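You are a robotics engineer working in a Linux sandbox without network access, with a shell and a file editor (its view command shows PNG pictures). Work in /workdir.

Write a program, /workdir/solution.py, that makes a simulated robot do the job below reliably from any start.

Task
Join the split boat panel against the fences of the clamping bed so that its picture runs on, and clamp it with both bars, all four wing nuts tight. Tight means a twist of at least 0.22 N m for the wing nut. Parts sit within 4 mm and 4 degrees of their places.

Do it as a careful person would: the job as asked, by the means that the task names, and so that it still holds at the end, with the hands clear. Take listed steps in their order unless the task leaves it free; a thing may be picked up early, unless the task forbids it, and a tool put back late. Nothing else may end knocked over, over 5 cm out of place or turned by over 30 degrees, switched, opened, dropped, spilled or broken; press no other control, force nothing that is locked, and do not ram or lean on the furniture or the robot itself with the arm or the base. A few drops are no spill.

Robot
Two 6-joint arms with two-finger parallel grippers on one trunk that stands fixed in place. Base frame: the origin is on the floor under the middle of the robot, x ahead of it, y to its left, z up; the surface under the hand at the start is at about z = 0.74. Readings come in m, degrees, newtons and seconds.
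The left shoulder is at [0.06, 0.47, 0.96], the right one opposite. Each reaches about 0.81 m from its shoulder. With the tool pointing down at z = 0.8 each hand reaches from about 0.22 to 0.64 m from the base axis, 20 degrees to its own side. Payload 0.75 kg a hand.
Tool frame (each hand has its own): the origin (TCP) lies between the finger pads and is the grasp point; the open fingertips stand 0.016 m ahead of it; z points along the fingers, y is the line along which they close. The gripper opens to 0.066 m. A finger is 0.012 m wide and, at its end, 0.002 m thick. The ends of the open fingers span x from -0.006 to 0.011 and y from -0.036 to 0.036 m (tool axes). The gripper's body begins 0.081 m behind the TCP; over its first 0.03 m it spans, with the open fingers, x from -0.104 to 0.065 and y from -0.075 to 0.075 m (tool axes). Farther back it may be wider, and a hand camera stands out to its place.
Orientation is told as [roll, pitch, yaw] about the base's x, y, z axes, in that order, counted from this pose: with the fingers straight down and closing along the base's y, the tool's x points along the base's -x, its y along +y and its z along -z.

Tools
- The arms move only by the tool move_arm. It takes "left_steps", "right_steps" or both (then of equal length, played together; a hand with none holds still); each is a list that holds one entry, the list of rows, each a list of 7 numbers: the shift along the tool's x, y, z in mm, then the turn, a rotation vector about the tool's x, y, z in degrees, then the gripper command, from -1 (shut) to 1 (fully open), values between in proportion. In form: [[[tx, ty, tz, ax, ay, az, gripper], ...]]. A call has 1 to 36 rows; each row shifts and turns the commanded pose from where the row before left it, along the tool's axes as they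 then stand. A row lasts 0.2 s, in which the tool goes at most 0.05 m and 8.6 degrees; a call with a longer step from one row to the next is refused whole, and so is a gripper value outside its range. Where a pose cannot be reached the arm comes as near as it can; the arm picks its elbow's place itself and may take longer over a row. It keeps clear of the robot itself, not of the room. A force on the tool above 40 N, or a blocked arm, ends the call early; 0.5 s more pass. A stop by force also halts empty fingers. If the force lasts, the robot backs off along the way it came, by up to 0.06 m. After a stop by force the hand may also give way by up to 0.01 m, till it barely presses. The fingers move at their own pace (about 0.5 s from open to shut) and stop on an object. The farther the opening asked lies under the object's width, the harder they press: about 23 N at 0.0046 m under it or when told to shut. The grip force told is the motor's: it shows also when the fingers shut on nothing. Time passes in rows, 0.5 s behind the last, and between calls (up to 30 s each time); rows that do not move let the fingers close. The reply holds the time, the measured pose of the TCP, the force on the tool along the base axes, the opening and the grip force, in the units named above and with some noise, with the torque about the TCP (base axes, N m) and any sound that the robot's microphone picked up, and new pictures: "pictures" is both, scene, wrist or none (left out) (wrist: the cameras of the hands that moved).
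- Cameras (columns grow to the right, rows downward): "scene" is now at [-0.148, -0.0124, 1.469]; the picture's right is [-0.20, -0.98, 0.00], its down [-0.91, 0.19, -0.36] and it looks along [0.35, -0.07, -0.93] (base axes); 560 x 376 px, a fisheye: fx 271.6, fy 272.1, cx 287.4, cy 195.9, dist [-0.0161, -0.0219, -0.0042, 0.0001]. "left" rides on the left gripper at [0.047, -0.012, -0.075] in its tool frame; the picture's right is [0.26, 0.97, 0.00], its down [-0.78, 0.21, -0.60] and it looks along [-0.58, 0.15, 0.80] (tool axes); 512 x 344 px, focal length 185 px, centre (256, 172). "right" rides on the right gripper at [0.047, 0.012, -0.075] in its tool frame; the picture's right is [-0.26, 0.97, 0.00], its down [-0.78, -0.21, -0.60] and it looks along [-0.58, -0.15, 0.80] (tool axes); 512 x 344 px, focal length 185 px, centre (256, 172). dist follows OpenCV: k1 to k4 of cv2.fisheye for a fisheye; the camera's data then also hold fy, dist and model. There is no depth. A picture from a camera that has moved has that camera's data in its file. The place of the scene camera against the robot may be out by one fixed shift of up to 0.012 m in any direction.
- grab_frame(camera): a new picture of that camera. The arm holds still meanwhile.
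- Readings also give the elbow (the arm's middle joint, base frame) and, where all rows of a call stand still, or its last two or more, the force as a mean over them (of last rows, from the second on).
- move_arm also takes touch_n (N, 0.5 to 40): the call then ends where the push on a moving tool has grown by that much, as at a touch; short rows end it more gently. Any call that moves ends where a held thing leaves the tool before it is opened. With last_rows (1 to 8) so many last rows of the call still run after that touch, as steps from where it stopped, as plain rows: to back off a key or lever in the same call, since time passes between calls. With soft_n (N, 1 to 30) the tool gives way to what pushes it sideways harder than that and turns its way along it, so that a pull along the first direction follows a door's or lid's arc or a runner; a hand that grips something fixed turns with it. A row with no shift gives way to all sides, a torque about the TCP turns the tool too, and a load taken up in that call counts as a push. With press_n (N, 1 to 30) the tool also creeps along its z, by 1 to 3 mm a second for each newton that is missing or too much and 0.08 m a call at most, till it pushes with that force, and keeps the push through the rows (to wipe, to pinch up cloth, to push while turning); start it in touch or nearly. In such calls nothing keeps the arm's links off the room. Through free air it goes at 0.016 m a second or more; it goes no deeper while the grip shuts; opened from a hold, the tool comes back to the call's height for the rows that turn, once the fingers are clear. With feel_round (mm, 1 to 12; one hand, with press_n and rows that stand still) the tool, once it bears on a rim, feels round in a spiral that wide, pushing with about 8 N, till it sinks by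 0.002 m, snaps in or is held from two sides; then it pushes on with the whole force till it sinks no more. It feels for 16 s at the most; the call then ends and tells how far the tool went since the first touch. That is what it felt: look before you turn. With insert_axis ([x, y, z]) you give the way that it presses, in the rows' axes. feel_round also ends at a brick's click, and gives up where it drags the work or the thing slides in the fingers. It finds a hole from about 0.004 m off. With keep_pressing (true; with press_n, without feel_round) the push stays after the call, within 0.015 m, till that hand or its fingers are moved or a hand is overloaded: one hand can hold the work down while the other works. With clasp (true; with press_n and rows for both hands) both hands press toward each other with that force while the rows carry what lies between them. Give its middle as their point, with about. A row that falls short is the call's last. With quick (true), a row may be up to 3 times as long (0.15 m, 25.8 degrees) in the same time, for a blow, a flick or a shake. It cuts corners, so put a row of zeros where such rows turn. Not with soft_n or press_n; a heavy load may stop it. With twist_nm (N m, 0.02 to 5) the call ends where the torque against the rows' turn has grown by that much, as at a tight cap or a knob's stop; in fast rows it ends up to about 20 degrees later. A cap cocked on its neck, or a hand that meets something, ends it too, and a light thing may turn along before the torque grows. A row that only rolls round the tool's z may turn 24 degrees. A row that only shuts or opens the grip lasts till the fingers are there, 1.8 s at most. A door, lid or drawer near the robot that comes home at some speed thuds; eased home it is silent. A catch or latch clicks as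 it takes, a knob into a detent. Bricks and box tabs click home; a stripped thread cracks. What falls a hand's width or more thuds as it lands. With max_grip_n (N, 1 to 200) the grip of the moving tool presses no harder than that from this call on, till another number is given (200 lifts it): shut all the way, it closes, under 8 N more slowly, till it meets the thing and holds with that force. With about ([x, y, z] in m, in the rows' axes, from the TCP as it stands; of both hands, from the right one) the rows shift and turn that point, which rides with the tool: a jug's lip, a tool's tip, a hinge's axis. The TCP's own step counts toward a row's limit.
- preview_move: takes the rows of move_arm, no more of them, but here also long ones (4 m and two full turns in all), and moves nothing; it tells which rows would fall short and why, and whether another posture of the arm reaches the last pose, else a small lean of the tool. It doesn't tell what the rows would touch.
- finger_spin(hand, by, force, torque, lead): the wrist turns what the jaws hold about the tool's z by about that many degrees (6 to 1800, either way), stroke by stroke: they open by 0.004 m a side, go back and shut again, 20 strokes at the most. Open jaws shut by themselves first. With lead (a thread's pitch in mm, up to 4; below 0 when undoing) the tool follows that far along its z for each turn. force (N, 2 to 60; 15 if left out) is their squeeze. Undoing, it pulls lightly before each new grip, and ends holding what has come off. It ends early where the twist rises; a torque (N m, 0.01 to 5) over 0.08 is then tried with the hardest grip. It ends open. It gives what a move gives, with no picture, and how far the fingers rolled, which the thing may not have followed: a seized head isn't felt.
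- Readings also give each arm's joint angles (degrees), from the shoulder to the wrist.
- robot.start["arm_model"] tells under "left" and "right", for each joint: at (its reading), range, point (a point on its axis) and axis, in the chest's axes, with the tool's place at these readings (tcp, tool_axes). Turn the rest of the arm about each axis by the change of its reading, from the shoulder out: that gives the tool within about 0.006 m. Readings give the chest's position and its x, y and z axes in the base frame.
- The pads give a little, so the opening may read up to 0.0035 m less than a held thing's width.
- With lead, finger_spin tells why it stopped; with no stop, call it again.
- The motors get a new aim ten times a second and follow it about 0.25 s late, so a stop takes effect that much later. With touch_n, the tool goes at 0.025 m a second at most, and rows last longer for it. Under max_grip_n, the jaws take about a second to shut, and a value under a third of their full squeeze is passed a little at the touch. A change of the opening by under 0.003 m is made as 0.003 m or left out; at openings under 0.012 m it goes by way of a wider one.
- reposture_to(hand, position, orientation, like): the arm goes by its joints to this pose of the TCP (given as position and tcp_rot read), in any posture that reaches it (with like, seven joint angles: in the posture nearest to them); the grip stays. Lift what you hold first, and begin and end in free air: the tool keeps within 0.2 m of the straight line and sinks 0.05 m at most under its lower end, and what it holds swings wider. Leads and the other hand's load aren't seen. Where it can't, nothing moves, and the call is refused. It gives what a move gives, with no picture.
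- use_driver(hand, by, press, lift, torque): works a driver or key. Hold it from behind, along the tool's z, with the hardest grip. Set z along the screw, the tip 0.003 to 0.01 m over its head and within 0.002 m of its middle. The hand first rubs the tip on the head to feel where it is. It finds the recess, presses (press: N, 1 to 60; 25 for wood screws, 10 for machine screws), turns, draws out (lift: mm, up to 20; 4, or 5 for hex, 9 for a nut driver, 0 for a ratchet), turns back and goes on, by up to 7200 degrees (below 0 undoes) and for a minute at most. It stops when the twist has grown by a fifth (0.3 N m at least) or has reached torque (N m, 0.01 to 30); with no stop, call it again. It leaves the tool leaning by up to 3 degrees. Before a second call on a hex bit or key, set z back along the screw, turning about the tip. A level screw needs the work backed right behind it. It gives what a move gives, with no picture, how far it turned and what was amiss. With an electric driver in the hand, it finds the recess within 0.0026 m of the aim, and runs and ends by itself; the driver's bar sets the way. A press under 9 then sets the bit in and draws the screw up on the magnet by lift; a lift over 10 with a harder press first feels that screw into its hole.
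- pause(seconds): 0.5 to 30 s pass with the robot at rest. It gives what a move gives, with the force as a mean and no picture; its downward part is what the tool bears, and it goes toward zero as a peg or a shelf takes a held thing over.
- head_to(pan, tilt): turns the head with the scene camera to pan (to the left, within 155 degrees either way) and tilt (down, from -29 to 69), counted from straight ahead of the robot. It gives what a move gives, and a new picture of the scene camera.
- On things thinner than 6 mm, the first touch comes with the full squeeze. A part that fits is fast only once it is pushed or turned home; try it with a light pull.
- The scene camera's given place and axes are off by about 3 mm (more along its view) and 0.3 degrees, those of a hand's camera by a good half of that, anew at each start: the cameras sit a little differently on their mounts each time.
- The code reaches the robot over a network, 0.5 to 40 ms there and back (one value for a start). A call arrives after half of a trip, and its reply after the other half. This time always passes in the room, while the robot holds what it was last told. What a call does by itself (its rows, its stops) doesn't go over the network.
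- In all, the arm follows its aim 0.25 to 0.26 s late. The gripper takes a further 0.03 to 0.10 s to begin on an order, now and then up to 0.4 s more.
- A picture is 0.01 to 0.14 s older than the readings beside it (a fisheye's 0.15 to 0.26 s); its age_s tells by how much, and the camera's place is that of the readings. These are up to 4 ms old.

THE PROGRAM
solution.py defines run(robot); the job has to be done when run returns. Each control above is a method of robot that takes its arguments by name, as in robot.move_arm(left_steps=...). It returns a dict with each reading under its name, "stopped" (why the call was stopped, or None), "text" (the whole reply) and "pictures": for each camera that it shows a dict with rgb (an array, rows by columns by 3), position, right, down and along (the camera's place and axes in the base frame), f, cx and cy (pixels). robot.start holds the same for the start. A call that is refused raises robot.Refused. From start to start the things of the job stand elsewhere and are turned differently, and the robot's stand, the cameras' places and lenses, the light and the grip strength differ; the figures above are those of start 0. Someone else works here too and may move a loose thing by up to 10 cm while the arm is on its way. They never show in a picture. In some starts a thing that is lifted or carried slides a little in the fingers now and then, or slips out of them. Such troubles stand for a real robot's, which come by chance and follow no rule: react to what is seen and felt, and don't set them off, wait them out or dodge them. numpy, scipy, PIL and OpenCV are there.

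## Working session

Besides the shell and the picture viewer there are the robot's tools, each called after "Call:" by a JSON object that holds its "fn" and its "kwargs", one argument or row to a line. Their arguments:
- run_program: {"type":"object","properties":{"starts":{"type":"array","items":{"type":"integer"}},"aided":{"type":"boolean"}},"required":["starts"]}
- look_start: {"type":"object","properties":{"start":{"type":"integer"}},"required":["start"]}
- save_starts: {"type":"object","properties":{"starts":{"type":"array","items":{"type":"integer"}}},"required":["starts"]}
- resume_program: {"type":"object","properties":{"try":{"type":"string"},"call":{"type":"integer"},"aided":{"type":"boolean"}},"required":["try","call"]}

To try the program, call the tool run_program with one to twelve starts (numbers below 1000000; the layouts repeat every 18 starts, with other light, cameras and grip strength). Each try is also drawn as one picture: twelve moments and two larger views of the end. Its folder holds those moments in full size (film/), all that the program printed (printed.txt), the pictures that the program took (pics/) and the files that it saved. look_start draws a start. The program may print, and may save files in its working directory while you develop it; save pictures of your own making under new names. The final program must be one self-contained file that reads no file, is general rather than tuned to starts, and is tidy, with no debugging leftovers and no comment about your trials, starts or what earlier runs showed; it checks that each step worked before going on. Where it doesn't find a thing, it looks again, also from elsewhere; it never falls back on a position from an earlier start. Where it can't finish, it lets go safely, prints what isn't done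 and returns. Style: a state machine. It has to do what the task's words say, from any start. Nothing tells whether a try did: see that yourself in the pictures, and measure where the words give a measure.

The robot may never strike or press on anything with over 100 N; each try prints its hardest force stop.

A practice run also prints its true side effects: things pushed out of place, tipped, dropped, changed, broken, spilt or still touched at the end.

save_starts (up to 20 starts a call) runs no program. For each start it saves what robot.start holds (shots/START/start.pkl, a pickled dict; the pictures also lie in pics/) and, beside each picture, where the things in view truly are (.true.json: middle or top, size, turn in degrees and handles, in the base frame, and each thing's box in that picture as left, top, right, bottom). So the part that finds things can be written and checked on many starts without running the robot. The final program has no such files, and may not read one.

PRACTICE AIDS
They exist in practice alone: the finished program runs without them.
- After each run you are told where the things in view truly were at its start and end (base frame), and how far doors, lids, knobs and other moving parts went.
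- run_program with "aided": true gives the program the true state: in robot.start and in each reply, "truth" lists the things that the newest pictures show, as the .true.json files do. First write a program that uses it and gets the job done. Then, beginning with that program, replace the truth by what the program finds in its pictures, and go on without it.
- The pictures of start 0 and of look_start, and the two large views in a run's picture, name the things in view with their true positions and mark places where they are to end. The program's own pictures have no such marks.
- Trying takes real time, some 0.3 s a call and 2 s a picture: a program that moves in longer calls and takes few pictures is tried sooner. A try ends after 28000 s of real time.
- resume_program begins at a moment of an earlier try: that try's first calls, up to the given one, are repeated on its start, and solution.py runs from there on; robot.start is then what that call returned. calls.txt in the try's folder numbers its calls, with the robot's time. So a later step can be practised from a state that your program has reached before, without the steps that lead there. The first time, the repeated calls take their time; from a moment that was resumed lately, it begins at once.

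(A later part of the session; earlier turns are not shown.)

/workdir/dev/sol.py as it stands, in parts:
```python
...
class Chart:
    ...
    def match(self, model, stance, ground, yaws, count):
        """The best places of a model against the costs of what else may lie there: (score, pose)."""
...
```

```bash
cd /workdir; cat src/20_things.py src/30_vision.py | head -330
```

```text
# -------------------------------------------------------------------------------------- things
# The bed's frame lies under its middle, on the work board; x points away from the robot.
# Every loose thing has its frame at its middle, a wing nut at the middle of its bearing face.

TABLE_WOOD, TABLE_GREEN = (146, 107, 64), (78, 82, 69)
BOARD_GREY = (112, 100, 84)
BED_WOOD, BED_SIDE = (180, 132, 85), (85, 58, 32)
DARK_WOOD, DARK_SIDE = (112, 76, 58), (48, 30, 20)
BAR_WOOD, HOLE_BLACK = (110, 89, 82), (22, 15, 12)
BLOCK_WOOD, BLOCK_SIDE = (185, 155, 105), (90, 72, 45)
STEEL = (105, 88, 72)
BRASS, BRASS_SIDE, BRASS_HOLE = (220, 170, 68), (105, 76, 26), (45, 32, 10)
SKY, SEA, HULL = (192, 147, 77), (86, 122, 156), (158, 90, 63)
SAIL_RED, SAIL_WHITE, LEAF = (187, 71, 50), (195, 190, 178), (120, 122, 62)
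BORDER, CUT_FACE = (154, 74, 59), (82, 66, 38)

BOARD_DROP = 12          # the work board's thickness
BED_TOP, FENCE_TOP, STUD_TOP = 20, 27, 69
NEAR, FAR = -55, 55      # the bars' places
STUDS = [(x, y) for x in (NEAR, FAR) for y in (115, -115)]
THICK = 20               # pieces and bars
BAR_WIDTH, BAR_LENGTH, HOLE_RADIUS = 26, 266, 4.8

# The panel as it lies against the fences: the cuts' y at its near and far ends, and its picture.
PIECE_NAMES = ('sun piece', 'red sail piece', 'white sail piece', 'sprig piece')
CUTS = [(84.8, 84.8), (37.3, 51), (5.5, -3.5), (-44, -35.5), (-82, -82)]
PANEL_X = 1.2
PICTURE = [
    (SEA, [(-26, 86), (-21, 45), (-18.5, 35), (-26, 4), (-28, -3), (-33, -52), (-29, -86), (-96, -86), (-96, 86)]),
    (HULL, [(-25, 63), (-25, 43), (-30, 2), (-20, -41), (-15.5, -63), (-50, -38), (-50, 41)]),
    (SAIL_RED, [(-12, 59), (-14.5, 6.5), (59, 6)]),
    (SAIL_WHITE, [(-14.5, -3.5), (71, -3.5), (-5, -55.5)]),
    (BORDER, box(89.6, 93.3, -80.4, 83)), (BORDER, box(-93.3, -89.6, -80.4, 83)),
    (BORDER, box(-93, 93, 79.3, 83)), (BORDER, box(-93, 93, -80.4, -76.7)),
    (SAIL_RED, ring(68, 63, 12.5)),
    (LEAF, [(86, -40), (86, -52), (44, -76), (36, -70), (38, -62), (68, -43)]),
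]


def paint_panel(grain=4):
    """A function that gives the picture's colour at points of the panel."""
    canvas = np.full((200 * grain, 200 * grain, 3), SKY, np.uint8)
    for colour, outline in PICTURE:
        corners = (np.array(outline, float)[:, ::-1] + 100) * grain - 0.5
        cv2.fillPoly(canvas, [np.round(corners * 16).astype(np.int32)], colour, shift=4)
    return lambda x, y: canvas[((x + 100) * grain).astype(int), ((y + 100) * grain).astype(int)]


def make_piece(left, right, picture=paint_panel()):
    """The model of the strip between two cuts, and its place on the bed."""
    middle = (sum(left) + sum(right)) / 4
    outline = np.array([(-95, left[0]), (-95, right[0]), (95, right[1]), (95, left[1])]) - (0, middle)

    def paint(spots, colour):
        return np.where(spots[:, 2:] > 0, picture(spots[:, 0], spots[:, 1] + middle), colour)

    solid = Solid(slab(outline, -THICK / 2, THICK / 2), (165, 135, 80), CUT_FACE, paint=paint)
    lines = []
    for _, shape in PICTURE[:-2]:
        for a, b in zip(shape, np.roll(shape, -1, 0)):
            line = np.linspace(a, b, 2 + int(np.linalg.norm(b - a))) - (0, middle)
            line = line[solid.gap(np.c_[line, np.zeros(len(line))] * MM) < -2 * MM]
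            if len(line) > 1:
                lines.append((line[[0, -1]], THICK / 2, Z))
    return Model([solid], lines), shift(PANEL_X * MM, middle * MM, (BED_TOP + THICK / 2) * MM)


def make_bar():
    def paint(spots, colour):
        return np.where(np.hypot(np.abs(spots[:, :1]) - 115, spots[:, 1:2]) < HOLE_RADIUS, HOLE_BLACK, colour)

    outline = box(-BAR_LENGTH / 2, BAR_LENGTH / 2, -BAR_WIDTH / 2, BAR_WIDTH / 2)
    rims = [(ring(x, 0, HOLE_RADIUS, 24)[np.arange(25) % 24], side * THICK / 2, side * Z)
            for x in (-115, 115) for side in (-1, 1)]
    return Model([Solid(slab(outline, -THICK / 2, THICK / 2), BAR_WOOD, DARK_SIDE, paint=paint)], rims, shiny=True)


def make_nut():
    def paint(spots, colour):
        return np.where(np.hypot(spots[:, :1], spots[:, 1:2]) < 4, BRASS_HOLE, colour)

    wing = np.array([(8, 1.6), (13, 3.2), (21, 12.4), (21, 24), (14, 24), (7.4, 12)])
    solids = [Solid(slab(ring(0, 0, 9.3, 20), 0, 11), BRASS, BRASS_SIDE, smooth=True, paint=paint)]
    solids += [Solid(carry(turn(0, np.pi / 2), slab(wing * (side, 1), -2.1, 2.1)), BRASS, BRASS_SIDE)
               for side in (-1, 1)]
    rims = [(ring(0, 0, 4, 16)[np.arange(17) % 16], z, normal) for z, normal in ((0, -Z), (11, Z))]
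    return Model(solids, rims, spacing=0.5, mesh=4, shiny=True)


def make_bed():
    solids = [Solid(slab(box(-110, 110, -135, 135), 0, BED_TOP), BED_WOOD, BED_SIDE),
              Solid(slab(box(-100, 96.4, 85.2, 97.2), BED_TOP, FENCE_TOP), DARK_WOOD, DARK_SIDE),
              Solid(slab(box(96.4, 108.6, -104.4, 97.2), BED_TOP, FENCE_TOP), DARK_WOOD, DARK_SIDE)]
    solids += [Solid(slab(ring(x, y, 3.9, 12), BED_TOP, STUD_TOP), STEEL, STEEL, smooth=True) for x, y in STUDS]
    return Model(solids, spacing=2)


def make_board():
    solids = [Solid(slab(box(-180, 120, -400, 400), -BOARD_DROP, 0), BOARD_GREY, (55, 48, 40))]
    for x, y in itertools.product((-1, 1), repeat=2):
        solids += [Solid(slab(box(110.5 * x, 121 * x, 111.5 * y, 146.3 * y), 0, 7), BLOCK_WOOD, BLOCK_SIDE),
                   Solid(slab(box(86 * x, 110.5 * x, 135.5 * y, 146.3 * y), 0, 7), BLOCK_WOOD, BLOCK_SIDE)]
    return Model(solids, spacing=2)


def make_finger(side):
    """A finger in the tool's frame, with the gripper shut."""
    def section(x0, x1, y0, y1):
        return box(x0, x1, y0 * side, y1 * side)

    levels = [(15.5, section(-1, 9, 0, 2)), (-33, section(-21, 16, 4, 23)), (-43, section(-24, 18, 5, 24)),
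              (-50, section(-22, 29, 6, 24)), (-58, section(-20, 29, 6, 24)), (-66, section(-18, 22, 7, 24))]
    return Model([Solid(slab(back, low, high, front)) for (high, front), (low, back) in zip(levels, levels[1:])])


def make_palm():
    """The rest of the hand in the tool's frame: rail, the two cameras and the wrist."""
    return Model([Solid(slab(box(-27, 27, -72, 72), -108, -79)),
                  Solid(slab(box(27, 68, -24, 24), -98, -71)),
                  Solid(slab(box(-95, -27, -23, 23), -135, -96, box(-104, -60, -23, 23))),
                  Solid(slab(box(-30, 30, -30, 30), -220, -108))], spacing=50, mesh=12)


def make_surrounds():
    """The table, and room left for what stands on it behind the board and to its left."""
    return Model([*TABLE.solids,
                  Solid(slab(box(138, 420, -265, 305), -BOARD_DROP, 260, box(215, 420, -265, 305))),
                  Solid(slab(box(-100, 130, 452, 710), -BOARD_DROP, 132, box(-55, 75, 495, 630)))], spacing=500)


PIECES = {name: make_piece(*cuts) for name, cuts in zip(PIECE_NAMES, zip(CUTS, CUTS[1:]))}
BAR, NUT, BED, BOARD = make_bar(), make_nut(), make_bed(), make_board()
BENCH = Model(BED.solids + BOARD.solids, spacing=2)
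FINGERS, PALM = {side: make_finger(side) for side in (-1, 1)}, make_palm()
BAR_SEATS = {x: level(x * MM, 0, (BED_TOP + 1.5 * THICK) * MM, np.pi / 2) for x in (NEAR, FAR)}
NUT_MIDDLE = np.array([0, 0, 9.5]) * MM
FOREARM = Model([Solid(slab(box(-35, 35, -35, 35), 0, 300))], spacing=50, mesh=25)
TABLE = Model([Solid(slab(box(-900, 900, -900, 900), -99, -BOARD_DROP))], spacing=500)
SURROUNDS = make_surrounds()
BODY = Model([Solid(slab(box(-300, 183, -700, 700), 0, 838))], spacing=500)     # in the robot's frame
UNSEEN = Model([Solid(slab(box(-260, 220, -520, 520), 0, 75))], spacing=500)     # room for parts not yet found


# -------------------------------------------------------------------------------------- vision

TONE_MIX = np.array([[1 / 3, 1.2, -1.66], [1 / 3, -1.2, 2.66], [1 / 3, 0, -1]], np.float32)
TONE_DOUBT = np.array([0.4, 0.09, 0.06], np.float32)


class View:
    """A picture with its camera's pose.  `free` marks the pixels that the fingers leave free."""

    def __init__(self, picture):
        self.rgb = np.asarray(picture['rgb'])
        self.pose = frame([picture['right'], picture['down'], picture['along']], picture['position'])
        self.focal = np.array([picture['f'], picture.get('fy', picture['f'])])
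        self.centre = np.array([picture['cx'], picture['cy']])
        self.fisheye = picture.get('dist')
        self.free = np.ones(self.rgb.shape[:2], bool)
        self.tint = np.zeros(3, np.float32)

    def pixels(self, local):
        """Where points given in the camera's frame show."""
        flat = local[..., :2] / np.maximum(local[..., 2:], 1e-3)
        if self.fisheye is not None:
            radius = np.linalg.norm(flat, axis=-1, keepdims=True) + 1e-9
            angle = np.arctan(radius)
            flat = flat / radius * angle * np.polyval(np.r_[np.flip(self.fisheye), 1], angle ** 2)
        return flat * self.focal + self.centre

    def project(self, points):
        return self.pixels(carry(inverse(self.pose), points))

    def rays(self, pixels):
        flat = (pixels.reshape(-1, 2) - self.centre) / self.focal
        return unit(np.c_[flat, np.ones(len(flat))]) @ self.pose[:3, :3].T

    def shows(self, pixels):
        height, width = self.free.shape
        column, row = np.moveaxis(np.clip(pixels, -1, width).astype(int), -1, 0)
        inside = (column > 0) & (column < width - 1) & (row > 0) & (row < height - 1)
        return inside & self.free[row * inside, column * inside]

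    def blurred(self, blur):
        return cv2.GaussianBlur(self.rgb.astype(np.float32), (0, 0), blur)

    def sample(self, pixels, blur):
        """The colours at a table of pixels."""
        where = np.clip(pixels - 0.5, -9, 999).astype(np.float32)
        return cv2.remap(self.blurred(blur), where[..., 0], where[..., 1], cv2.INTER_LINEAR)

    def tones(self, pixels, blur=0.6):
        """The tones at a table of pixels, without the picture's own light and colour cast."""
        return tone(self.sample(pixels, blur)) - self.tint


def tone(colours):
    """Brightness, redness and yellowness, on a scale on which light and colour cast only add.

    The yellowness is nil for grey and for plain wood, high for brass and low for the dark bars.
    """
    return np.log(colours + 14.0) @ TONE_MIX


def changes(colours, cues):
    """How the tones change along short lines of colours."""
    return np.diff(colours, axis=-2) / (colours.mean(-2, keepdims=True) + 14) @ TONE_MIX @ cues


@dataclass
class Edges:
    """Points on a model's edges, and the lines in one picture on which they were seen."""
    points: np.ndarray
    crosswise: np.ndarray
    pixels: np.ndarray
    normals: np.ndarray
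    quality: np.ndarray

    def misfit(self, view, relative):
        """Each point's distance in pixels from its line, and how that changes with the model's pose."""
        local = carry(relative, self.points)
        error = np.sum((view.pixels(local) - self.pixels) * self.normals, 1)
        pull = np.c_[self.normals, -np.sum(self.normals * local[:, :2], 1) / local[:, 2]]
        pull = pull * (view.focal[0] / local[:, 2:]) @ relative[:3, :3]
        return error, np.c_[pull, np.cross(self.points, pull)]


def find_edges(view, model, pose, others, scale, reach=6):
    """Look for a model's edges within reach * scale pixels of where they should show.

    The colours across each edge are worked out from the models and slid along the picture's.
    """
    origin = view.pose[:3, 3]
    points = carry(pose, model.points)
    sight = points - origin
    facing = np.einsum('nkj,nj->nk', model.faces, unit(sight) @ pose[:3, :3]) < 0
    pixels = view.project(points)
    along = view.project(points + model.tangents @ pose[:3, :3].T * model.steps[:, None]) - pixels
    wanted = facing.any(1) & ~(model.smooth & facing.all(1)) & (sight @ view.pose[:3, 2] > 0.02)
    wanted &= view.shows(pixels) & (model.ranks < np.linalg.norm(along, axis=1) / (2.5 * scale))
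    placed = [(model, pose), *others]
    kept = np.flatnonzero(wanted)
    kept = kept[cast(placed, origin, unit(sight[kept]))[0] > np.linalg.norm(sight[kept], axis=1) - 1.5 * MM]
    along = unit(along[kept])
    normals = along[:, ::-1] * (-1, 1)

    def across(count):
        steps = (np.arange(count) - (count - 1) / 2) * 0.5 * scale
        return pixels[kept, None] + steps[:, None] * normals[:, None]

    clear = view.shows(across(14)[:, [0, -1]]).all(1)
    kept, along, normals = kept[clear], along[clear], normals[clear]
    if not len(kept):
        return Edges(np.zeros((0, 3)), np.zeros(0, bool), np.zeros((0, 2)), np.zeros((0, 2)), np.zeros(0))
    drawn = cast(placed, origin, view.rays(across(20)))[1].reshape(len(kept), 20, 3)
    drawn = changes(cv2.GaussianBlur(drawn, (7, 1), 1.5)[:, 2:-2], model.cues)
    line = across(16 + 4 * reach)
    blur = 0.55 * scale
    seen = sum(view.sample(line + k * scale * along[:, None], blur) for k in (-1, 0, 1)) / 3
    seen = changes(np.lib.stride_tricks.sliding_window_view(seen, 16, axis=1).swapaxes(2, 3), model.cues)
    window = np.hanning(19)[2:-2]
    strength = np.einsum('nkc,nkc,k->cn', drawn, drawn, window)[..., None]
    match = np.einsum('nkc,nskc,k->cns', drawn, seen, window)
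    if model.shiny:
        match = np.hypot(match[0] / np.sqrt(strength[0] + 2e-4), match[2].clip(0) / np.sqrt(strength[2] + 2e-4))
    else:
        match = match.sum(0) / np.sqrt(strength.sum(0) + 1e-3)
    match /= np.sqrt(np.einsum('nskc,nskc,k->ns', seen, seen, window) + 1e-3)
    slides = np.arange(-2 * reach, 2 * reach + 1)
    best = np.clip((match - 0.15 * (slides / (2 * reach)) ** 2).argmax(1), 1, 4 * reach - 1)
    before, peak, after = (match[np.arange(len(kept)), best + k] for k in (-1, 0, 1))
    slide = slides[best] + np.clip(0.5 * (before - after) / np.minimum(before - 2 * peak + after, -1e-6), -1, 1)
    plain = strength.sum((0, 2)) > 2e-3
    columns = (model.points[kept], np.abs(model.tangents[kept, 0]) < 0.9,
               pixels[kept] + normals * (0.5 * scale * slide)[:, None], normals, np.clip((peak - 0.45) / 0.35, 0, 1))
    return Edges(*(column[plain] for column in columns))


@dataclass
class Fit:
    """A fitted pose, the share and number of edge points that bear it out, and its information."""
    pose: np.ndarray
    share: float
    count: float
    ends: float     # the share of those edges alone that run across the thing's length
    information: np.ndarray
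    worth: float = 0.0


def belief(millimetres, degrees, pose=ORIGIN):
    """The information in a guess, from its doubt along and about the axes of a frame in which it has that pose."""
    lever = np.cross(pose[:3, 3], pose[:3, :3].T).T
    motion = np.block([[pose[:3, :3], lever], [np.zeros((3, 3)), pose[:3, :3]]])
    weighted = motion / np.r_[np.ones(3) * millimetres * MM, np.ones(3) * degrees * DEG][:, None]
    return weighted.T @ weighted


def fit_pose(views, model, guess, prior, others=(), scales=(2, 1, 1)):
    """Fit a model's pose to pictures, from a guess and the belief in it."""
    pose = guess
    for number, scale in enumerate(scales):
        reach = 6 if number < len(scales) - 1 else 3
        found = [(view, find_edges(view, model, pose, others, scale, reach)) for view in views]
        quality = np.concatenate([edges.quality for _, edges in found])
        for tolerance in np.array([4, 3, 2, 1.5, 1, 0.7, 0.7]) * scale:
            parts = [edges.misfit(view, inverse(view.pose) @ pose) for view, edges in found]
            error, slope = (np.concatenate(part) for part in zip(*parts))
            weight = quality / (1 + (error / tolerance) ** 2) ** 2
            information = slope.T @ (slope * weight[:, None]) / (1.5 * scale) ** 2
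            pull = slope.T @ (error * weight) / (1.5 * scale) ** 2 + prior @ to_six(inverse(guess) @ pose)
            pose = pose @ to_pose(-np.linalg.solve(information + prior, pull))
    good = quality * (np.abs(error) < 1.2 * scales[-1])
    across = good[np.concatenate([edges.crosswise for _, edges in found])]
    return Fit(pose, good.sum() / max(len(good), 1), good.sum(), (across.sum() + 1) / (len(across) + 2), information)
```

```bash
cd /workdir; cat dev/dev.py dev/rp.py dev/sm.sh dev/lg.sh dev/wrap.py; sh dev/sm.sh 49 | cut -c1-160
```

```text
"dev-only: tracing and checkpoints around the real program"
from dbg import *
from rec import *
import os
def P(p): return '(%.1f,%.1f,%.1f|%.1f/%.1f)'%(*p[:3,3]/MM,heading(p[:3,0])/DEG,np.arccos(np.clip(p[2,2],-1,1))/DEG)
ROBOT=[None]
def say(*a): r=ROBOT[0]; print('%4d %5.0f'%(r.n,r.t),*a)
def trace(cls,name,before=None,after=None):
    f=getattr(cls,name)
    def g(s,*a,**k):
        if before: before(s,*a,**k)
        r=f(s,*a,**k)
        if after: after(s,r,*a,**k)
        return r
    g.__name__=name; setattr(cls,name,g)
def truth(job,kind):
    r=ROBOT[0]; T=getattr(r,'truth',{}); bed=T.get('clamping bed')
    if not bed: return ''
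    b=np.r_[bed[0]['centre'][:2],.752]
    return ' TRUE '+' '.join('(%d,%d,%d|%d/%d)'%(*np.round((np.array(x['centre'])-b)/MM),x['yaw'],x.get('tilt',0)) for x in T.get(kind,[]))
LAST={}
_fit=sol.fit_pose
def fit_pose(*a,**k):
    f=_fit(*a,**k); LAST['fit']=f; LAST.setdefault('shares',[]).append(f.share); return f
sol.fit_pose=fit_pose
def F(): f=LAST['fit']; return 's%.2f n%d'%(f.share,f.count)
def install():
    trace(Lookout,'identify',after=lambda s,r,v,T:say('identify',*[t.name[:3]+(P(t.pose) if t.known else '?') for t in T]))
    trace(Lookout,'track',after=lambda s,r,t,*a:say('  track' if r else '  TRACK FAILED',t.name,P(t.pose),F(),truth(s,t.name)))
    trace(Lookout,'register',after=lambda s,r,*a:say('  register',to_six(LAST['fit'].pose)*[1e3,1e3,1e3,57,57,57],F()))
    def mg0(s,arm,*a): LAST['grip']=arm.load.grip
    trace(Lookout,'measure_grip',mg0,lambda s,r,arm,*a:say('  grip change',to_six(shift(*-PAD)@arm.load.grip@inverse(LAST['grip'])@shift(*PAD))*[1e3,1e3,1e3,57,57,57],F(),'w %.1f'%(arm.width/MM),P(arm.pose@arm.load.grip),truth(s,arm.load.name)))
    def pl(s,r,t,g):
        pose=t.pose; out=[]
        for st in r[1]: out.append('%s w%d %d>%d %s'%(st.arm.side[0]+' skew'*int(apart(st.hold.skew,ORIGIN)[1]>.01),st.hold.width/MM,lean_of(pose@st.hold.onset)/DEG,lean_of(st.release@st.hold.pose)/DEG,P(st.release))); pose=st.rest
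        say('plan',t.name,P(t.pose),'%.1f'%r[0],' ; '.join(out))
    trace(Planner,'plan',after=pl)
    trace(Hands,'let_go',lambda s,arm,rest,*a:say('  let go',P(arm.pose@arm.load.grip)))
    trace(Hands,'push',lambda s,t,p,w,d,b:say('push',t.name,w,'%.1f'%(d/MM)),lambda s,r,*a:say('  by',r.side,'lean %d'%(lean_of(r.pose)/DEG)))
    trace(Arm,'settle',after=lambda s,r,g,*a,**k:VERBOSE and say('    settle',(s.pose[:3,3]-g[:3,3])/MM,'%.1f'%(apart(s.pose,g)[1]/DEG)))
    def ck(job):
        for a in job.hands.arms: assert not a.load
        save(job,ROBOT[0],'c%d'%ROBOT[0].n)
    trace(Job,'choose',ck)
    def rec(s):
        say('recover',F()); LAST['troubles']=LAST.get('troubles',0)+1
        if LAST['troubles']>CAP['troubles']: raise RuntimeError('dev cap')
    trace(Job,'recover',rec)
    def late(*a,**k):
        LAST.setdefault('t0',ROBOT[0].t)
        if ROBOT[0].t-LAST['t0']>CAP['time']: raise RuntimeError('dev time cap')
    trace(Cell,'look',late)
    trace(Arm,'take_aim',after=lambda s,r,g,p,*a:VERBOSE and say('    aimed',((s.finely(g,p)-s.q)[3:]*s.linkage.hand/MM)))
    trace(Arm,'dip',lambda s,p,h,*a,**k:LAST.update(z=carry(s.pose,p)),lambda s,r,p,h,*a,**k:VERBOSE and say('    dip from',LAST['z']/MM,'asked %.1f got'%(h/MM),carry(s.pose,p)/MM,'F',s.force,'w %.1f'%(s.width/MM)))
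    trace(Clamper,'guide',after=lambda s,r,arm,poses,*a:say('    guide asked',P(poses[-1]),'got',P(arm.pose@arm.load.grip),'F',arm.force,'tw %.2f'%arm.twist))
    trace(Arm,'roll',after=lambda s,r,a,*b,**k:VERBOSE and say('    roll %.0f -> %.1f lead %.1f tw %.2f'%(a/DEG,s.rolled/DEG,(s.command-s.q)[5]*s.linkage.sense/DEG,s.twist),carry(s.pose,FINGERTIPS)/MM,'w %.1f'%(s.width/MM)))
    trace(Clamper,'find_wings',after=lambda s,r,arm,n:say('  wings',P(n.pose),'s%.2f'%max(LAST['shares'][-12:]),'lean %d'%(lean_of(arm.pose)/DEG),arm.side,truth(s,n.name)))
    trace(Clamper,'turn_nut',after=lambda s,r,n,*a,**k:say('TURNED',stud_under(n),n.strokes))
    trace(Lookout,'follow_bench',after=lambda s,r,m:say('  bench moved',P(m),F(),'now',inverse(s.base)[:2,3]/MM,getattr(ROBOT[0],'truth',{}).get('clamping bed',[{}])[0].get('centre')))
    trace(Arm,'haul',after=lambda s,r,g:say('  hauled',s.side,(s.pose[:3,3]-g[:3,3])/MM,'lean %d'%(lean_of(s.pose)/DEG)))
CAP=dict(troubles=8,time=2700)
VERBOSE=True
install()
def start(robot,resume=None,then=None):
    with recorded(robot) as robot:
        ROBOT[0]=robot
        if resume:
            job=load(robot,'/workdir/runs/%s/c%d.ck'%resume); robot.n=resume[1]
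            job.state=job.choose; job.failed=None
            (then or Job.run)(job)
        else: Job(robot).run()
        say('END')
_long=sol.fit_long
def fit_long(*a):
    fits=_long(*a); VERBOSE and say('    fits',*['%s s%.2f w%.2f'%(P(f.pose),f.share,f.worth) for f in sorted(fits,key=lambda f:-f.worth)[:2]]); return fits
sol.fit_long=fit_long
"dev-only: replays the replies of an earlier run, for looking into the vision"
import dev, json
from dev import *
class Replay(Rec):
    def __init__(s,run,n=0):
        s.run='/workdir/runs/'+run; s.log={x[0]:x for x in pickle.load(open(s.run+'/log.pkl','rb'))[1]}; s.n=n; s.t=0; s.truth={}
        calls=[k for k,x in sorted(s.log.items()) if x[1] in('grab_frame','head_to')]; files=sorted(glob.glob(s.run+'/pics/*.png'),key=lambda f:int(os.path.basename(f).split('_')[0]))
        s.files=dict(zip(calls[::-1],files[::-1]))
    def reply(s,n):
        _,name,kw,r=s.log[n]; r={**(s.log[max(k for k in s.log if k<=n and 'time_s' in s.log[k][3])][3]),**r}; r['pictures']={}; s.t=r.get('time_s',0)
        for f in [s.files[n]] if n in s.files else []:
            side=f[:-4].split('_')[-1]; p=json.load(open(f[:-4]+'.json')); p['rgb']=cv2.imread(f)[...,::-1].copy(); r['pictures'][side]=p
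        if r.get('truth') and r['pictures']:
            t=r['truth']; t=t['things'] if isinstance(t,dict) else t
            for k in {x['name'] for x in t}: s.truth[k]=[x for x in t if x['name']==k]
        return r
    def __getattr__(s,name):
        def g(**kw):
            s.n+=1; assert s.log[s.n][1]==name,(s.n,name,s.log[s.n][1]); return s.reply(s.n)
        return g
def at(run,n,ck=None):
    "the job of the last checkpoint before call n, with the arms as at call n"
    r=Replay(run,n); ROBOT[0]=r
    ck=ck or max(k for k in (int(os.path.basename(f)[1:-3]) for f in glob.glob(r.run+'/c*.ck')) if k<=n)
    job=load(r,r.run+'/c%d.ck'%ck)
    for a in job.hands.arms: a.take(r.reply(n))
    return job
def view(job,n):
    r=ROBOT[0]; rep=r.reply(n); side=list(rep['pictures'])[0]; arm=job.hands.arms[side=='right']; arm.take(rep); r.n=n-1
    return arm,job.hands.look(arm)
def looks(run,a,b):
    r=Replay(run); return [n for n in range(a,b+1) if n in r.log and r.log[n][1]=='grab_frame']
def show(ims,cols=2,scale=1): cv2.imwrite('/workdir/v/a.png',mont([np.ascontiguousarray(i[::-1,::-1]) for i in ims],cols,scale))
# summary of runs: sh dev/sm.sh 031 042
for n in $(seq -f %03g $1 ${2:-$1}); do for d in /workdir/runs/${n}_*; do s=${d##*start}; echo "== ${d##*/} L$((s%18)) $(tail -1 $d/out.txt) T=$(grep -c TURNED $d/out.txt)"; grep -A1 'Trouble:' $d/out.txt | grep -v '^--' | grep -v '^sol' | awk '/^Trouble/{t=$0;next} {print "  ",$1,$2,t}' | cut -c1-150; grep 'Error\|END\|Not done\|joined and' $d/out.txt | grep -v raise| cut -c1-200; done; done
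# sh dev/lg.sh RUN a b [width]
awk -v a=$2 -v b=$3 '{n=($1=="#")?$2:$1} n+0>0{c=n+0} c>=a&&c<=b' /workdir/runs/$1/out.txt | grep -v ' roll [-]*[12][0-9][0-9] ' | grep -v "^ *# [0-9]* None \['stops so far[^']*'\]$" | uniq | sed 's/; the commanded pose.*//; s/  */ /g' | cut -c1-${4:-190}
import sys; sys.path.insert(0,'/workdir/dev'); import dev
def run(robot): dev.start(robot)
== 049_start108 L0 real 1574 cpu 125 T=10
   114 213 Trouble: the red sail piece is not where it was.
The panel is joined and clamped.
 838  1447 END
== 049_start109 L1 real 1519 cpu 135 T=10
   207 374 Trouble: the right arm was stopped: stopped in row 3 (right hand): the held thing left the tool; the commanded pose is now the measured one
   823 1402 Trouble: the fingers have sunk onto the bar.
   825 1405 Trouble: the left arm was held up on its way.
Not done: the sprig piece is not joined.
 875  1477 END
== 049_start111 L3 real 1415 cpu 126 T=10
The panel is joined and clamped.
 778  1378 END
== 049_start112 L4 real 1502 cpu 130 T=10
   191 361 Trouble: no clear way for the left arm.
The panel is joined and clamped.
 815  1440 END
== 049_start113 L5 real 1394 cpu 113 T=10
   504 858 Trouble: the fingers slip off a wing nut.
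The panel is joined and clamped.
 822  1361 END
== 049_start114 L6 real 1638 cpu 154 T=10
   154 276 Trouble: the white sail piece is not where it was.
   375 593 Trouble: the bed is not where it should be.
The panel is joined and clamped.
 968  1631 END
== 049_start117 L9 real 2547 cpu 189 T=7
   231 396 Trouble: neither arm can push the sprig piece.
   235 399 Trouble: neither arm can push the sprig piece.
   239 403 Trouble: neither arm can push the sprig piece.
   1002 1574 Trouble: the wing nut does not catch on its stud.
   1196 1829 Trouble: the wing nut does not catch on its stud.
   1393 2078 Trouble: the wing nut does not catch on its stud.
   1475 2263 Trouble: a wing nut does not come tight.
   1535 2390 Trouble: a wing nut is no longer on its stud.
   1623 2546 Trouble: the wing nut is not to be seen.
RuntimeError: dev cap
== 049_start118 L10 real 1785 cpu 117 T=10
   854 1437 Trouble: the wing nut does not catch on its stud.
The panel is joined and clamped.
1023  1739 END
== 049_start120 L12 real 1732 cpu 140 T=10
The panel is joined and clamped.
 992  1663 END
== 049_start125 L17 real 1534 cpu 117 T=10
The panel is joined and clamped.
 921  1501 END
== 049_start96 L6 real 1630 cpu 149 T=10
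   169 308 Trouble: the sprig piece is not where it was.
   618 1134 Trouble: the left arm was held up on its way.
The panel is joined and clamped.
 925  1654 END
== 049_start99 L9 real 1948 cpu 158 T=10
   617 1078 Trouble: the fingers did not close on the wing nut as they should.
   628 1104 Trouble: neither arm can bring the wing nut to its place.
   636 1124 Trouble: neither arm can bring the wing nut to its place.
   644 1141 Trouble: neither arm can bring the wing nut to its place.
   652 1157 Trouble: neither arm can bring the wing nut to its place.
   660 1176 Trouble: neither arm can bring the wing nut to its place.
The panel is joined and clamped.
1122  1891 END
```

```bash
cd /workdir; sh dev/lg.sh 049_start117 190 245 170
```

```text
 190 337 track sprig piece (66.1,324.0,8.8|6.0/0.3) s0.73 n174 TRUE (64,325,10|-84/0)
 192 340 settle [-1.96 -1.15 -0.91] 0.2
 193 341 settle [ 0.41 0.47 -1.33] 0.1
 197 347 register [-0.02 0.94 0.24 -0.22 -0.06 0.09] s0.59 n263
 197 347 grip change [-0.39 0.2 -0.64 0.42 2.81 -0.25] s0.59 n111 w 39.4 (-40.9,25.3,68.1|-15.4/3.5) TRUE (-42,27,67|-105/3)
 200 351 settle [ 0.35 -0.35 0.08] 0.2
 202 353 settle [-0.45 -0.2 -1.58] 0.3
 203 354 let go (-35.1,23.7,51.4|-15.1/0.4)
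 205 356 plan sprig piece (-35.1,23.7,50.0|-15.0/0.0) 7.3 r w42 29>29 (-4.8,-87.9,30.0|0.0/0.0)
 208 365 track sprig piece (-35.8,24.3,49.9|-15.2/0.6) s0.73 n268 TRUE (-36,26,50|-105/0)
 209 367 settle [-0.68 0.04 -0.84] 0.3
 210 368 settle [0.83 0.42 0.45] 0.4
 214 373 register [ 1.11 0.43 -0.19 -0.15 0.02 -0.19] s0.56 n107
 214 373 grip change [-1.04 -0.27 1.6 0.28 -2.63 0.56] s0.60 n288 w 41.3 (-11.8,-90.3,58.4|-0.0/2.8) TRUE (-11,-88,63|-90/1)
 215 374 settle [-0.7 -0.32 -1.99] 0.6
 217 376 settle [0.88 1.14 2.3 ] 0.3
 219 379 let go (0.5,-88.6,31.2|-0.1/0.3)
 221 381 push sprig piece [0. 1. 0.] 27.7
 223 386 settle [-0.34 -0.15 -2.24] 0.3
 224 387 settle [-0.04 0.83 0.17] 0.4
 228 392 by right lean 15
 231 396 register [ 0.67 -0.12 -0.26 0.04 0.01 -0.06] s0.62 n222
 231 396 track sun piece (0.3,64.8,30.0|0.0/0.0) s0.63 n162 TRUE (1,60,30|-90/0)
 231 396 track red sail piece (0.0,22.8,30.0|-0.6/0.0) s0.66 n158 TRUE (1,23,30|-90/0)
 231 396 track white sail piece (0.4,-20.0,30.0|0.2/0.0) s0.57 n123 TRUE (0,-20,30|-90/0)
 231 396 track sprig piece (4.0,-61.4,30.0|0.3/0.0) s0.63 n124 TRUE (4,-59,34|-90/2)
 231 396 push sprig piece [-1. -0. -0.] 5.8
Trouble: neither arm can push the sprig piece.
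 231 396 recover s0.63 n124
 233 398 bench moved (0.3,-0.3,-0.3|0.2/0.2) s0.64 n258 now [618.41 -96.49] [0.624, -0.094, 0.786]
 235 399 register [ 0.03 0.38 -0.24 0.03 0.06 -0.22] s0.62 n229
 235 399 track sun piece (0.4,64.7,30.0|0.0/0.0) s0.72 n155 TRUE (1,60,30|-90/0)
 235 399 track red sail piece (-0.0,22.6,30.0|-0.4/0.0) s0.64 n152 TRUE (1,23,30|-90/0)
 235 399 track white sail piece (0.2,-18.7,30.0|0.3/0.0) s0.53 n125 TRUE (0,-20,30|-90/0)
 235 399 track sprig piece (3.9,-61.2,30.0|0.4/0.0) s0.58 n162 TRUE (4,-59,34|-90/2)
 235 399 push sprig piece [-1. -0. -0.] 5.7
Trouble: neither arm can push the sprig piece.
 235 399 recover s0.58 n162
 237 401 bench moved (-0.1,0.3,-0.3|0.0/0.2) s0.64 n248 now [618.34 -96.04] [0.624, -0.094, 0.786]
 239 403 register [ 0.16 -0.14 -0.17 0.02 0.08 -0.24] s0.64 n234
 239 403 track sun piece (0.3,64.7,30.0|0.1/0.0) s0.70 n157 TRUE (1,60,30|-90/0)
 239 403 track red sail piece (-0.1,22.3,30.0|0.1/0.0) s0.59 n141 TRUE (1,23,30|-90/0)
 239 403 track white sail piece (0.2,-19.0,30.0|-0.0/0.0) s0.62 n131 TRUE (0,-20,30|-90/0)
 239 403 track sprig piece (4.0,-61.4,30.0|0.3/0.0) s0.59 n132 TRUE (4,-59,34|-90/2)
 239 403 push sprig piece [-1. -0. -0.] 5.8
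Trouble: neither arm can push the sprig piece.
 239 403 recover s0.59 n132
 241 404 bench moved (-0.0,-0.1,-0.4|-0.0/0.2) s0.64 n252 now [618.35 -96.19] [0.624, -0.094, 0.786]
 243 406 register [ 0.16 -0.27 -0.37 0.03 0.07 -0.25] s0.61 n222
 243 406 track sun piece (0.4,64.9,30.0|0.1/0.0) s0.62 n156 TRUE (1,60,30|-90/0)
 243 406 track red sail piece (-0.1,22.4,30.0|0.1/0.0) s0.61 n142 TRUE (1,23,30|-90/0)
 243 406 track white sail piece (0.3,-18.5,30.0|-0.0/0.0) s0.59 n131 TRUE (0,-20,30|-90/0)
 243 406 track sprig piece (4.1,-61.2,30.0|0.4/0.0) s0.63 n172 TRUE (4,-59,34|-90/2)
 243 406 plan clamping bar (-155.3,-160.0,10.5|90.0/1.0) 5.2 r w26 20>19 (-55.0,0.0,79.0|-90.0/0.0)
 243 406 plan clamping bar (-165.5,137.8,9.7|78.3/1.1) 5.3 r w26 19>20 (-55.0,0.0,79.0|90.0/0.0)
```

```bash
cd /workdir; sh dev/lg.sh 049_start109 808 850 170
```

```text
 808 1385 roll 4 -> 121.4 lead 1.5 tw 0.33 [ 55.16 115.92 71.29] w 24.2
 809 1386 roll 4 -> 125.4 lead 1.4 tw 0.27 [ 55.38 115.98 71.08] w 24.2
 810 1386 roll 4 -> 129.3 lead 1.5 tw 0.29 [ 55.27 116.08 71.08] w 24.2
 811 1387 roll 4 -> 133.3 lead 1.6 tw 0.29 [ 55.27 116.18 71.18] w 24.2
 812 1388 roll 4 -> 136.9 lead 1.9 tw 0.32 [ 55.48 116.41 71.39] w 24.2
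 813 1389 roll 4 -> 141.2 lead 1.6 tw 0.35 [ 55.57 116.49 71.48] w 24.2
 # 816 stopped in row 9 (left hand): the torque grew by the amount asked
 823 1402 roll 4 -> -22.1 lead 2.9 tw 0.73 [ 53.89 114.27 63.07] w 25.7
Trouble: the fingers have sunk onto the bar.
 823 1402 recover s0.41 n54
 # 825 stopped in row 3 (left hand): the held thing left the tool
Trouble: the left arm was held up on its way.
 825 1405 recover s0.41 n54
 827 1409 register [-2.48 6.06 -0.52 -0.13 0.48 0.44] s0.62 n251
 827 1409 wings (52.0,114.3,66.3|28.4/2.5) s0.85 lean 3 left TRUE (53,115,78|29/2) (56,-115,77|8/2) (-57,114,74|-27/2) (-54,-116,74|-101/2)
 830 1414 settle [-0.06 0.47 -1.28] 0.2
 831 1415 settle [ 0.89 -0.27 2.87] 0.3
 # 833 stopped in row 10 (left hand): the torque grew by the amount asked
 840 1425 roll 4 -> -14.8 lead 3.1 tw 0.70 [ 58.94 114.41 74.21] w 27.0
 841 1427 roll -42 -> -53.5 lead -0.3 tw -0.09 [ 58.31 114.11 73.8 ] w 27.9
 842 1428 TURNED (55, 115) 12
 845 1437 register [-1.73 1.33 -0.56 0.05 -0.08 0.34] s0.40 n211
 845 1437 wings (53.7,-114.1,68.6|7.8/1.5) s0.81 lean 2 right TRUE (52,115,78|29/2) (54,-115,78|8/2) (-58,114,74|-27/2) (-56,-116,74|-101/2)
 847 1440 settle [-0.44 -0.43 -1.36] 0.4
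 848 1441 settle [-0.58 0.06 1.3 ] 0.2
 # 850 stopped in row 9 (right hand): the torque grew by the amount asked
```

```bash
cd /workdir; sh dev/lg.sh 049_start109 812 826 220; grep -n "sprig" runs/049_start109/out.txt | tail -8 | cut -c1-170; awk '$1>=813 && $1<=824' runs/049_start109/out.txt | cut -c1-150
```

```text
 812 1388 roll 4 -> 136.9 lead 1.9 tw 0.32 [ 55.48 116.41 71.39] w 24.2
 813 1389 roll 4 -> 141.2 lead 1.6 tw 0.35 [ 55.57 116.49 71.48] w 24.2
 # 816 stopped in row 9 (left hand): the torque grew by the amount asked
 823 1402 roll 4 -> -22.1 lead 2.9 tw 0.73 [ 53.89 114.27 63.07] w 25.7
Trouble: the fingers have sunk onto the bar.
 823 1402 recover s0.41 n54
 # 825 stopped in row 3 (left hand): the held thing left the tool
Trouble: the left arm was held up on its way.
 825 1405 recover s0.41 n54
72: 173   312   track sprig piece (-68.4,-25.4,49.3|75.3/0.2) s0.69 n253  TRUE (-72,-26,50|-15/0)
80: 186   329 push sprig piece [0. 1. 0.] 12.0
88: 196   343   track sprig piece (0.5,-60.5,30.0|0.2/0.0) s0.72 n205  TRUE (0,-59,30|-90/0)
109: 221   402   track sprig piece (0.6,-60.9,30.0|-0.3/0.0) s0.60 n110  TRUE (0,-59,30|-90/0)
170: 291   505   track sprig piece (1.2,-59.6,30.0|1.4/0.0) s0.71 n34  TRUE (0,-59,30|-90/0)
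201: 331   563   TRACK FAILED sprig piece (1.2,-59.6,30.0|1.4/0.0) s0.77 n13  TRUE (0,-59,30|-90/0)
203: 333   565   track sprig piece (1.4,-55.0,30.0|1.6/0.0) s0.48 n26  TRUE (0,-59,30|-90/0)
542:Not done: the sprig piece is not joined.
 813  1389     roll 4 -> 141.2 lead 1.6 tw 0.35 [ 55.57 116.49  71.48] w 24.2
 814  1392     roll -222 -> -79.0 lead -0.1 tw 0.02 [ 54.99 116.53  70.1 ] w 56.1
 816  1395     roll 190 -> -22.8 lead -0.0 tw -0.01 [ 56.9  114.2   76.97] w 28.2
 823  1402     roll 4 -> -22.1 lead 2.9 tw 0.73 [ 53.89 114.27  63.07] w 25.7
 823  1402 recover s0.41 n54
```

```bash
cd /workdir; sh dev/lg.sh 049_start99 606 680 190 | grep -v settle
```

```text
 606 1049 TURNED (-55, 115) 12
 611 1061 identify win(239.6,427.6,-3.0|-179.1/88.9)
 611 1061 plan wing nut (239.6,427.6,-3.0|-179.1/88.9) 28.4 l skew w11 46>40 (-80.0,330.0,9.3|30.0/90.0) ; l w42 40>25 (0.0,260.0,3.8|150.0/24.0) ; l w18 19>19 (55.0,115.0,69.0|165.0/0.0)
 613 1072 track wing nut (239.6,427.5,-3.5|-179.0/89.5) s0.71 n77 TRUE (253,432,-3|180/90) (-58,-113,72|52/0) (-52,117,72|30/0) (-139,-360,9|-106/90)
Trouble: the fingers did not close on the wing nut as they should.
 617 1078 recover s0.71 n77
 622 1087 bench moved (-0.5,0.0,-0.2|0.4/0.2) s0.42 n137 now [459.44 -99.04] [0.465, -0.098, 0.786]
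 628 1104 identify win(271.3,431.2,-4.1|167.8/89.3)
 628 1104 plan wing nut (271.3,431.2,-4.1|167.8/89.3) inf 
Trouble: neither arm can bring the wing nut to its place.
 628 1104 recover s0.40 n85
 631 1112 bench moved (0.2,0.3,-0.4|-0.0/0.2) s0.45 n146 now [459.67 -98.7 ] [0.465, -0.098, 0.786]
 636 1124 identify win(270.2,430.7,-3.1|166.7/90.2)
 636 1124 plan wing nut (270.2,430.7,-3.1|166.7/90.2) inf 
Trouble: neither arm can bring the wing nut to its place.
 636 1124 recover s0.50 n143
 639 1132 bench moved (-0.1,-0.0,-0.5|0.0/0.2) s0.44 n140 now [459.59 -98.75] [0.465, -0.098, 0.786]
 644 1141 identify win(270.4,430.4,-2.5|166.2/91.7)
 644 1141 plan wing nut (270.4,430.4,-2.5|166.2/91.7) inf 
Trouble: neither arm can bring the wing nut to its place.
 644 1141 recover s0.52 n153
 647 1148 bench moved (0.1,-0.1,-0.6|-0.0/0.2) s0.46 n146 now [459.67 -98.82] [0.465, -0.098, 0.786]
 652 1157 identify win(270.1,430.5,-2.5|166.6/90.8)
 652 1157 plan wing nut (270.1,430.5,-2.5|166.6/90.8) inf 
Trouble: neither arm can bring the wing nut to its place.
 652 1157 recover s0.88 n263
 655 1167 bench moved (0.1,0.1,-0.3|0.0/0.2) s0.46 n145 now [459.76 -98.71] [0.465, -0.098, 0.786]
 660 1176 identify win(270.8,430.8,-4.0|166.3/89.7)
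 660 1176 plan wing nut (270.8,430.8,-4.0|166.3/89.7) inf 
Trouble: neither arm can bring the wing nut to its place.
 660 1176 recover s0.42 n115
 663 1186 bench moved (0.1,-0.1,-0.1|-0.0/0.2) s0.43 n139 now [459.88 -98.8 ] [0.465, -0.098, 0.786]
 668 1195 identify win(269.4,430.5,-2.2|165.7/91.1)
 668 1195 plan wing nut (269.4,430.5,-2.2|165.7/91.1) 36.0 l skew w11 52>40 (-80.0,330.0,9.3|0.0/90.0) ; l w42 30>35 (0.0,330.0,3.8|-60.0/24.0) ; l w18 20>20 (55.0,115.0,69.0|-15.0/0.0)
 670 1205 track wing nut (270.2,430.7,-3.6|166.8/90.6) s0.78 n71 TRUE (283,436,-3|166/90) (-58,-113,72|52/0) (-139,-360,9|-106/90)
 677 1218 register [ 0.06 0.73 -0.12 0.05 0. -0.04] s0.45 n120
 677 1218 grip change [ -3.09 -0.22 4.61 -0.21 -21.81 -1.27] s0.68 n44 w 10.2 (-84.1,329.3,41.6|0.6/90.5) TRUE (-80,319,41|-1/87) (-58,-113,72|52/0) (-139,-360,9|-106/90)
```

```bash
cd /workdir/dev; cat > /tmp/s.py <<'E'
import re,glob,numpy as np
H={'sun':64.5,'red':22.6,'white':-19.4,'sprig':-60.9}
rows=[]
for f in sorted(glob.glob('/workdir/runs/04[4-9]_*/out.txt')):
    for l in open(f):
        m=re.match(r'\s*(\d+)\s+\d+\s+track (\w+)[\w ]* piece \(([-\d.]+),([-\d.]+),30.0\|([-\d.]+)/0.0\) s([\d.]+) n(\d+)\s+TRUE \((-?\d+),(-?\d+),(\d+)',l)
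        if m:
            n,name,x,y,yaw,s,c,tx,ty,tz=m.groups()
            rows.append((f[14:26],int(n),name,float(x)-1.2,float(y)-H[name],float(yaw),float(s),int(c),int(tx),int(ty),int(tz)))
A=np.array([r[3:] for r in rows]); print(len(A))
for lo,hi in((0,30),(30,45),(45,70),(70,110),(110,999)):
    k=(A[:,4]>=lo)&(A[:,4]<hi)&(A[:,7]==30)
    if k.sum(): print(lo,hi,k.sum(),'x',np.percentile(A[k,0],[0,5,50,95,100]).round(1),'y',np.percentile(A[k,1],[0,5,50,95,100]).round(1),'yaw',np.percentile(A[k,2],[0,5,50,95,100]).round(1))
for r in rows:
    if r[3]>0.8 or r[7]<45: print(r[:3],np.round(r[3:],1))
cs=[]
for f in sorted(glob.glob('/workdir/runs/04[4-9]_*/out.txt')):
    for l in open(f):
        m=re.match(r'\s*(\d+)\s+\d+\s+track (clamping bar|wing nut) .* s([\d.]+) n(\d+)',l)
        if m: cs.append((m[2],int(m[4])))
for k in('clamping bar','wing nut'): print(k,sorted(c for n,c in cs if n==k)[:12])
E
python3 - < /tmp/s.py; cd ..; grep -n "track clamping" runs/049_start117/out.txt | cut -c1-170
```

```text
786
0 30 7 x [-3.9 -3.3 -0.3  0.2  0.2] y [-2.7 -2.2  1.   4.5  5.9] yaw [0.2 0.2 0.8 2.3 2.6]
30 45 18 x [-2.7 -1.6 -0.3  0.2  0.4] y [-2.7 -1.3  0.8  1.3  1.4] yaw [0.  0.1 1.4 2.  2.2]
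45 70 26 x [-1.7 -1.4 -0.7 -0.3 -0.2] y [-6.3 -0.6  0.1  1.5  1.5] yaw [-1.  -1.  -0.   0.9  1. ]
70 110 116 x [-2.5 -1.6 -1.  -0.3  0.1] y [-14.6  -0.9  -0.1   0.9   1.2] yaw [-0.8 -0.3  0.2  0.8  1. ]
110 999 612 x [-3.3 -1.9 -1.1 -0.5  0.2] y [-3.1 -1.1 -0.1  0.4  1.1] yaw [-1.4 -0.6  0.   0.6  1.2]
('046_start102', 384, 'sun') [-0.6 -0.5  0.   0.7 39.  -1.  61.  30. ]
('046_start105', 296, 'sprig') [  0.    1.    0.9   0.7  36.    1.  -58.   30. ]
('046_start105', 302, 'sprig') [  0.2   1.1   1.2   0.7  29.    1.  -58.   30. ]
('046_start105', 308, 'sprig') [  0.2   1.    1.4   0.8  36.    1.  -58.   30. ]
('046_start105', 314, 'sprig') [  0.2   1.1   1.4   0.7  35.    1.  -58.   30. ]
('046_start105', 320, 'sprig') [  0.2   1.    1.5   0.7  34.    1.  -58.   30. ]
('046_start105', 326, 'sprig') [  0.1   0.9   1.3   0.7  32.    1.  -58.   30. ]
('046_start105', 332, 'sprig') [  0.4   1.1   2.    0.8  38.    1.  -58.   30. ]
('046_start105', 338, 'sprig') [  0.2   0.9   1.4   0.7  34.    1.  -58.   30. ]
('046_start93/', 324, 'sun') [-1.2  0.3  0.3  0.6 39.   1.  61.  30. ]
('046_start93/', 387, 'sprig') [ -0.3   1.    2.6   0.4  18.    3.  -59.   30. ]
('046_start93/', 483, 'sprig') [ -1.4  -1.1   2.2   0.7  43.    2.  -61.   30. ]
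('046_start93/', 560, 'sun') [-2.7 -2.7  1.8  0.6 35.  -3.  59.  30. ]
('046_start96/', 327, 'sun') [-1.8 -1.1  0.5  0.4 25.  -1.  61.  30. ]
('048_start100', 291, 'sun') [-0.9 -0.2  0.1  0.7 41.   0.  60.  30. ]
('048_start107', 344, 'sprig') [ -0.8   1.4   1.9   0.7  40.    1.  -59.   30. ]
('048_start96/', 450, 'sun') [-3.9 -2.7  0.2  0.4 17.  -1.  61.  30. ]
('048_start96/', 631, 'sun') [-0.9 -0.1  0.3  0.3 27.   0.  60.  30. ]
('048_start96/', 1385, 'sun') [-0.6 -0.3  0.5  0.5 34.   0.  60.  30. ]
('048_start98/', 250, 'sun') [-1.  -0.4  1.2  0.8 31.   0.  61.  30. ]
('049_start108', 313, 'sprig') [  0.2   0.6   1.5   0.7  41.    2.  -59.   30. ]
('049_start109', 291, 'sprig') [  0.    1.3   1.4   0.7  34.    0.  -59.   30. ]
('049_start109', 333, 'sprig') [  0.2   5.9   1.6   0.5  26.    0.  -59.   30. ]
('049_start111', 250, 'sun') [-1.3  0.3  0.4  0.5 32.   0.  60.  30. ]
('049_start113', 510, 'sprig') [  0.1   1.    0.8   0.5  22.    0.  -59.   30. ]
('049_start117', 231, 'sprig') [  2.8  -0.5   0.3   0.6 124.    4.  -59.   34. ]
('049_start117', 235, 'sprig') [  2.7  -0.3   0.4   0.6 162.    4.  -59.   34. ]
('049_start117', 239, 'sprig') [  2.8  -0.5   0.3   0.6 132.    4.  -59.   34. ]
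('049_start117', 243, 'sprig') [  2.9  -0.3   0.4   0.6 172.    4.  -59.   34. ]
('049_start117', 283, 'sprig') [  2.4  -0.9  -0.3   0.6 141.    4.  -58.   34. ]
('049_start117', 311, 'sprig') [  3.   -0.5  -0.    0.6 149.    5.  -58.   34. ]
('049_start117', 352, 'sprig') [  2.6  -1.5  -0.4   0.6 147.    5.  -58.   34. ]
clamping bar [84, 85, 90, 93, 93, 94, 94, 95, 96, 96, 96, 96]
wing nut [70, 71, 77, 78, 80, 80, 81, 82, 86, 86, 86, 87]
141: 249   432   track clamping bar (-155.8,-159.5,11.0|89.8/0.6) s0.99 n337  TRUE (-166,136,10|78/0) (-156,-161,10|-90/0)
168: 285   476   track clamping bar (-55.8,-0.0,48.7|-90.0/1.3) s0.79 n157  TRUE (-166,137,10|78/0) (-55,1,51|90/3)
183: 319   540   track clamping bar (-164.0,137.5,10.6|78.4/0.1) s0.73 n238  TRUE (-165,136,10|79/0) (-57,-2,51|91/1)
210: 354   581   track clamping bar (55.1,-0.6,52.6|89.9/2.9) s0.84 n153  TRUE (55,2,54|91/4) (-56,-2,51|91/1)
```

```bash
cd /workdir; sh dev/lg.sh 049_start118 640 700 175 | grep -v "settle\|register\|aimed" | head -40
```

```text
 647 1158 roll -42 -> 69.5 lead -0.8 tw -0.02 [ 55.28 114.67 73. ] w 27.8
 648 1159 TURNED (55, 115) 9
 648 1159 plan wing nut (133.1,-359.0,-2.4|-179.1/89.8) 15.7 r w11 10>9 (0.0,-330.0,9.3|150.0/90.0) ; r w42 30>35 (0.0,-330.0,3.8|-90.0/24.0) ; r w18 0>0 (55.0,-115.0,69.0|-12
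 651 1165 track wing nut (132.8,-359.9,-2.1|-179.4/89.8) s0.86 n123 TRUE (56,115,74|78/0) (134,-347,-2|-179/90) (-54,115,72|150/0) (-55,-115,72|-106/0)
 659 1174 grip change [ 0.57 -0.24 0.14 -0.21 -0.46 0.66] s0.81 n59 w 10.6 (-4.3,-332.1,41.2|149.6/88.6) TRUE (56,115,74|78/0) (3,-322,41|150/89) (-54,115,72|150/0) (-55,-115,
 662 1178 let go (1.0,-329.3,11.6|150.0/89.9)
 669 1189 identify win(1.5,-329.6,9.9|150.8/89.0)
 669 1189 plan wing nut (1.5,-329.6,9.9|150.8/89.0) 10.4 r w42 29>35 (0.0,-330.0,3.8|-90.0/24.0) ; r w18 0>0 (55.0,-115.0,69.0|-120.0/0.0)
 671 1195 track wing nut (1.5,-329.6,9.8|150.2/89.6) s0.77 n107 TRUE (56,115,74|78/0) (8,-319,9|150/90) (-54,115,72|150/0) (-55,-115,72|-106/0)
 677 1205 grip change [-0.1 -0.11 -1.32 -0.2 0.77 0.17] s0.86 n116 w 40.6 (-0.4,-328.5,31.9|-90.4/22.8) TRUE (56,115,74|78/0) (-4,-329,41|-91/24) (-54,115,72|150/0) (-55,-115,
 680 1209 let go (0.2,-330.1,5.2|-90.1/24.1)
 687 1219 identify win(2.3,-329.5,0.9|90.8/1.2)
 687 1219 plan wing nut (2.3,-329.5,0.9|90.8/1.2) 4.3 r w18 1>0 (55.0,-115.0,69.0|60.0/0.0)
 689 1223 track wing nut (2.4,-329.7,1.8|90.3/1.1) s0.90 n129 TRUE (56,115,74|78/0) (3,-330,12|-90/0) (-54,115,72|150/0) (-55,-115,72|-106/0)
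 695 1231 grip change [ 0.1 0.17 -0.05 0.18 1.22 0.69] s0.75 n103 w 17.3 (53.9,-118.9,87.1|59.2/1.9) TRUE (56,115,74|78/0) (55,-118,97|-121/2) (-54,115,72|150/0) (-55,-115,72|
 697 1232 grip change [-0.03 -0.1 -0.42 0.14 0.16 -0.49] s0.76 n105 w 17.3 (54.6,-115.5,75.8|60.3/0.2) TRUE (56,115,74|78/0) (56,-115,85|-120/0) (-54,115,72|150/0) (-55,-115,7
```

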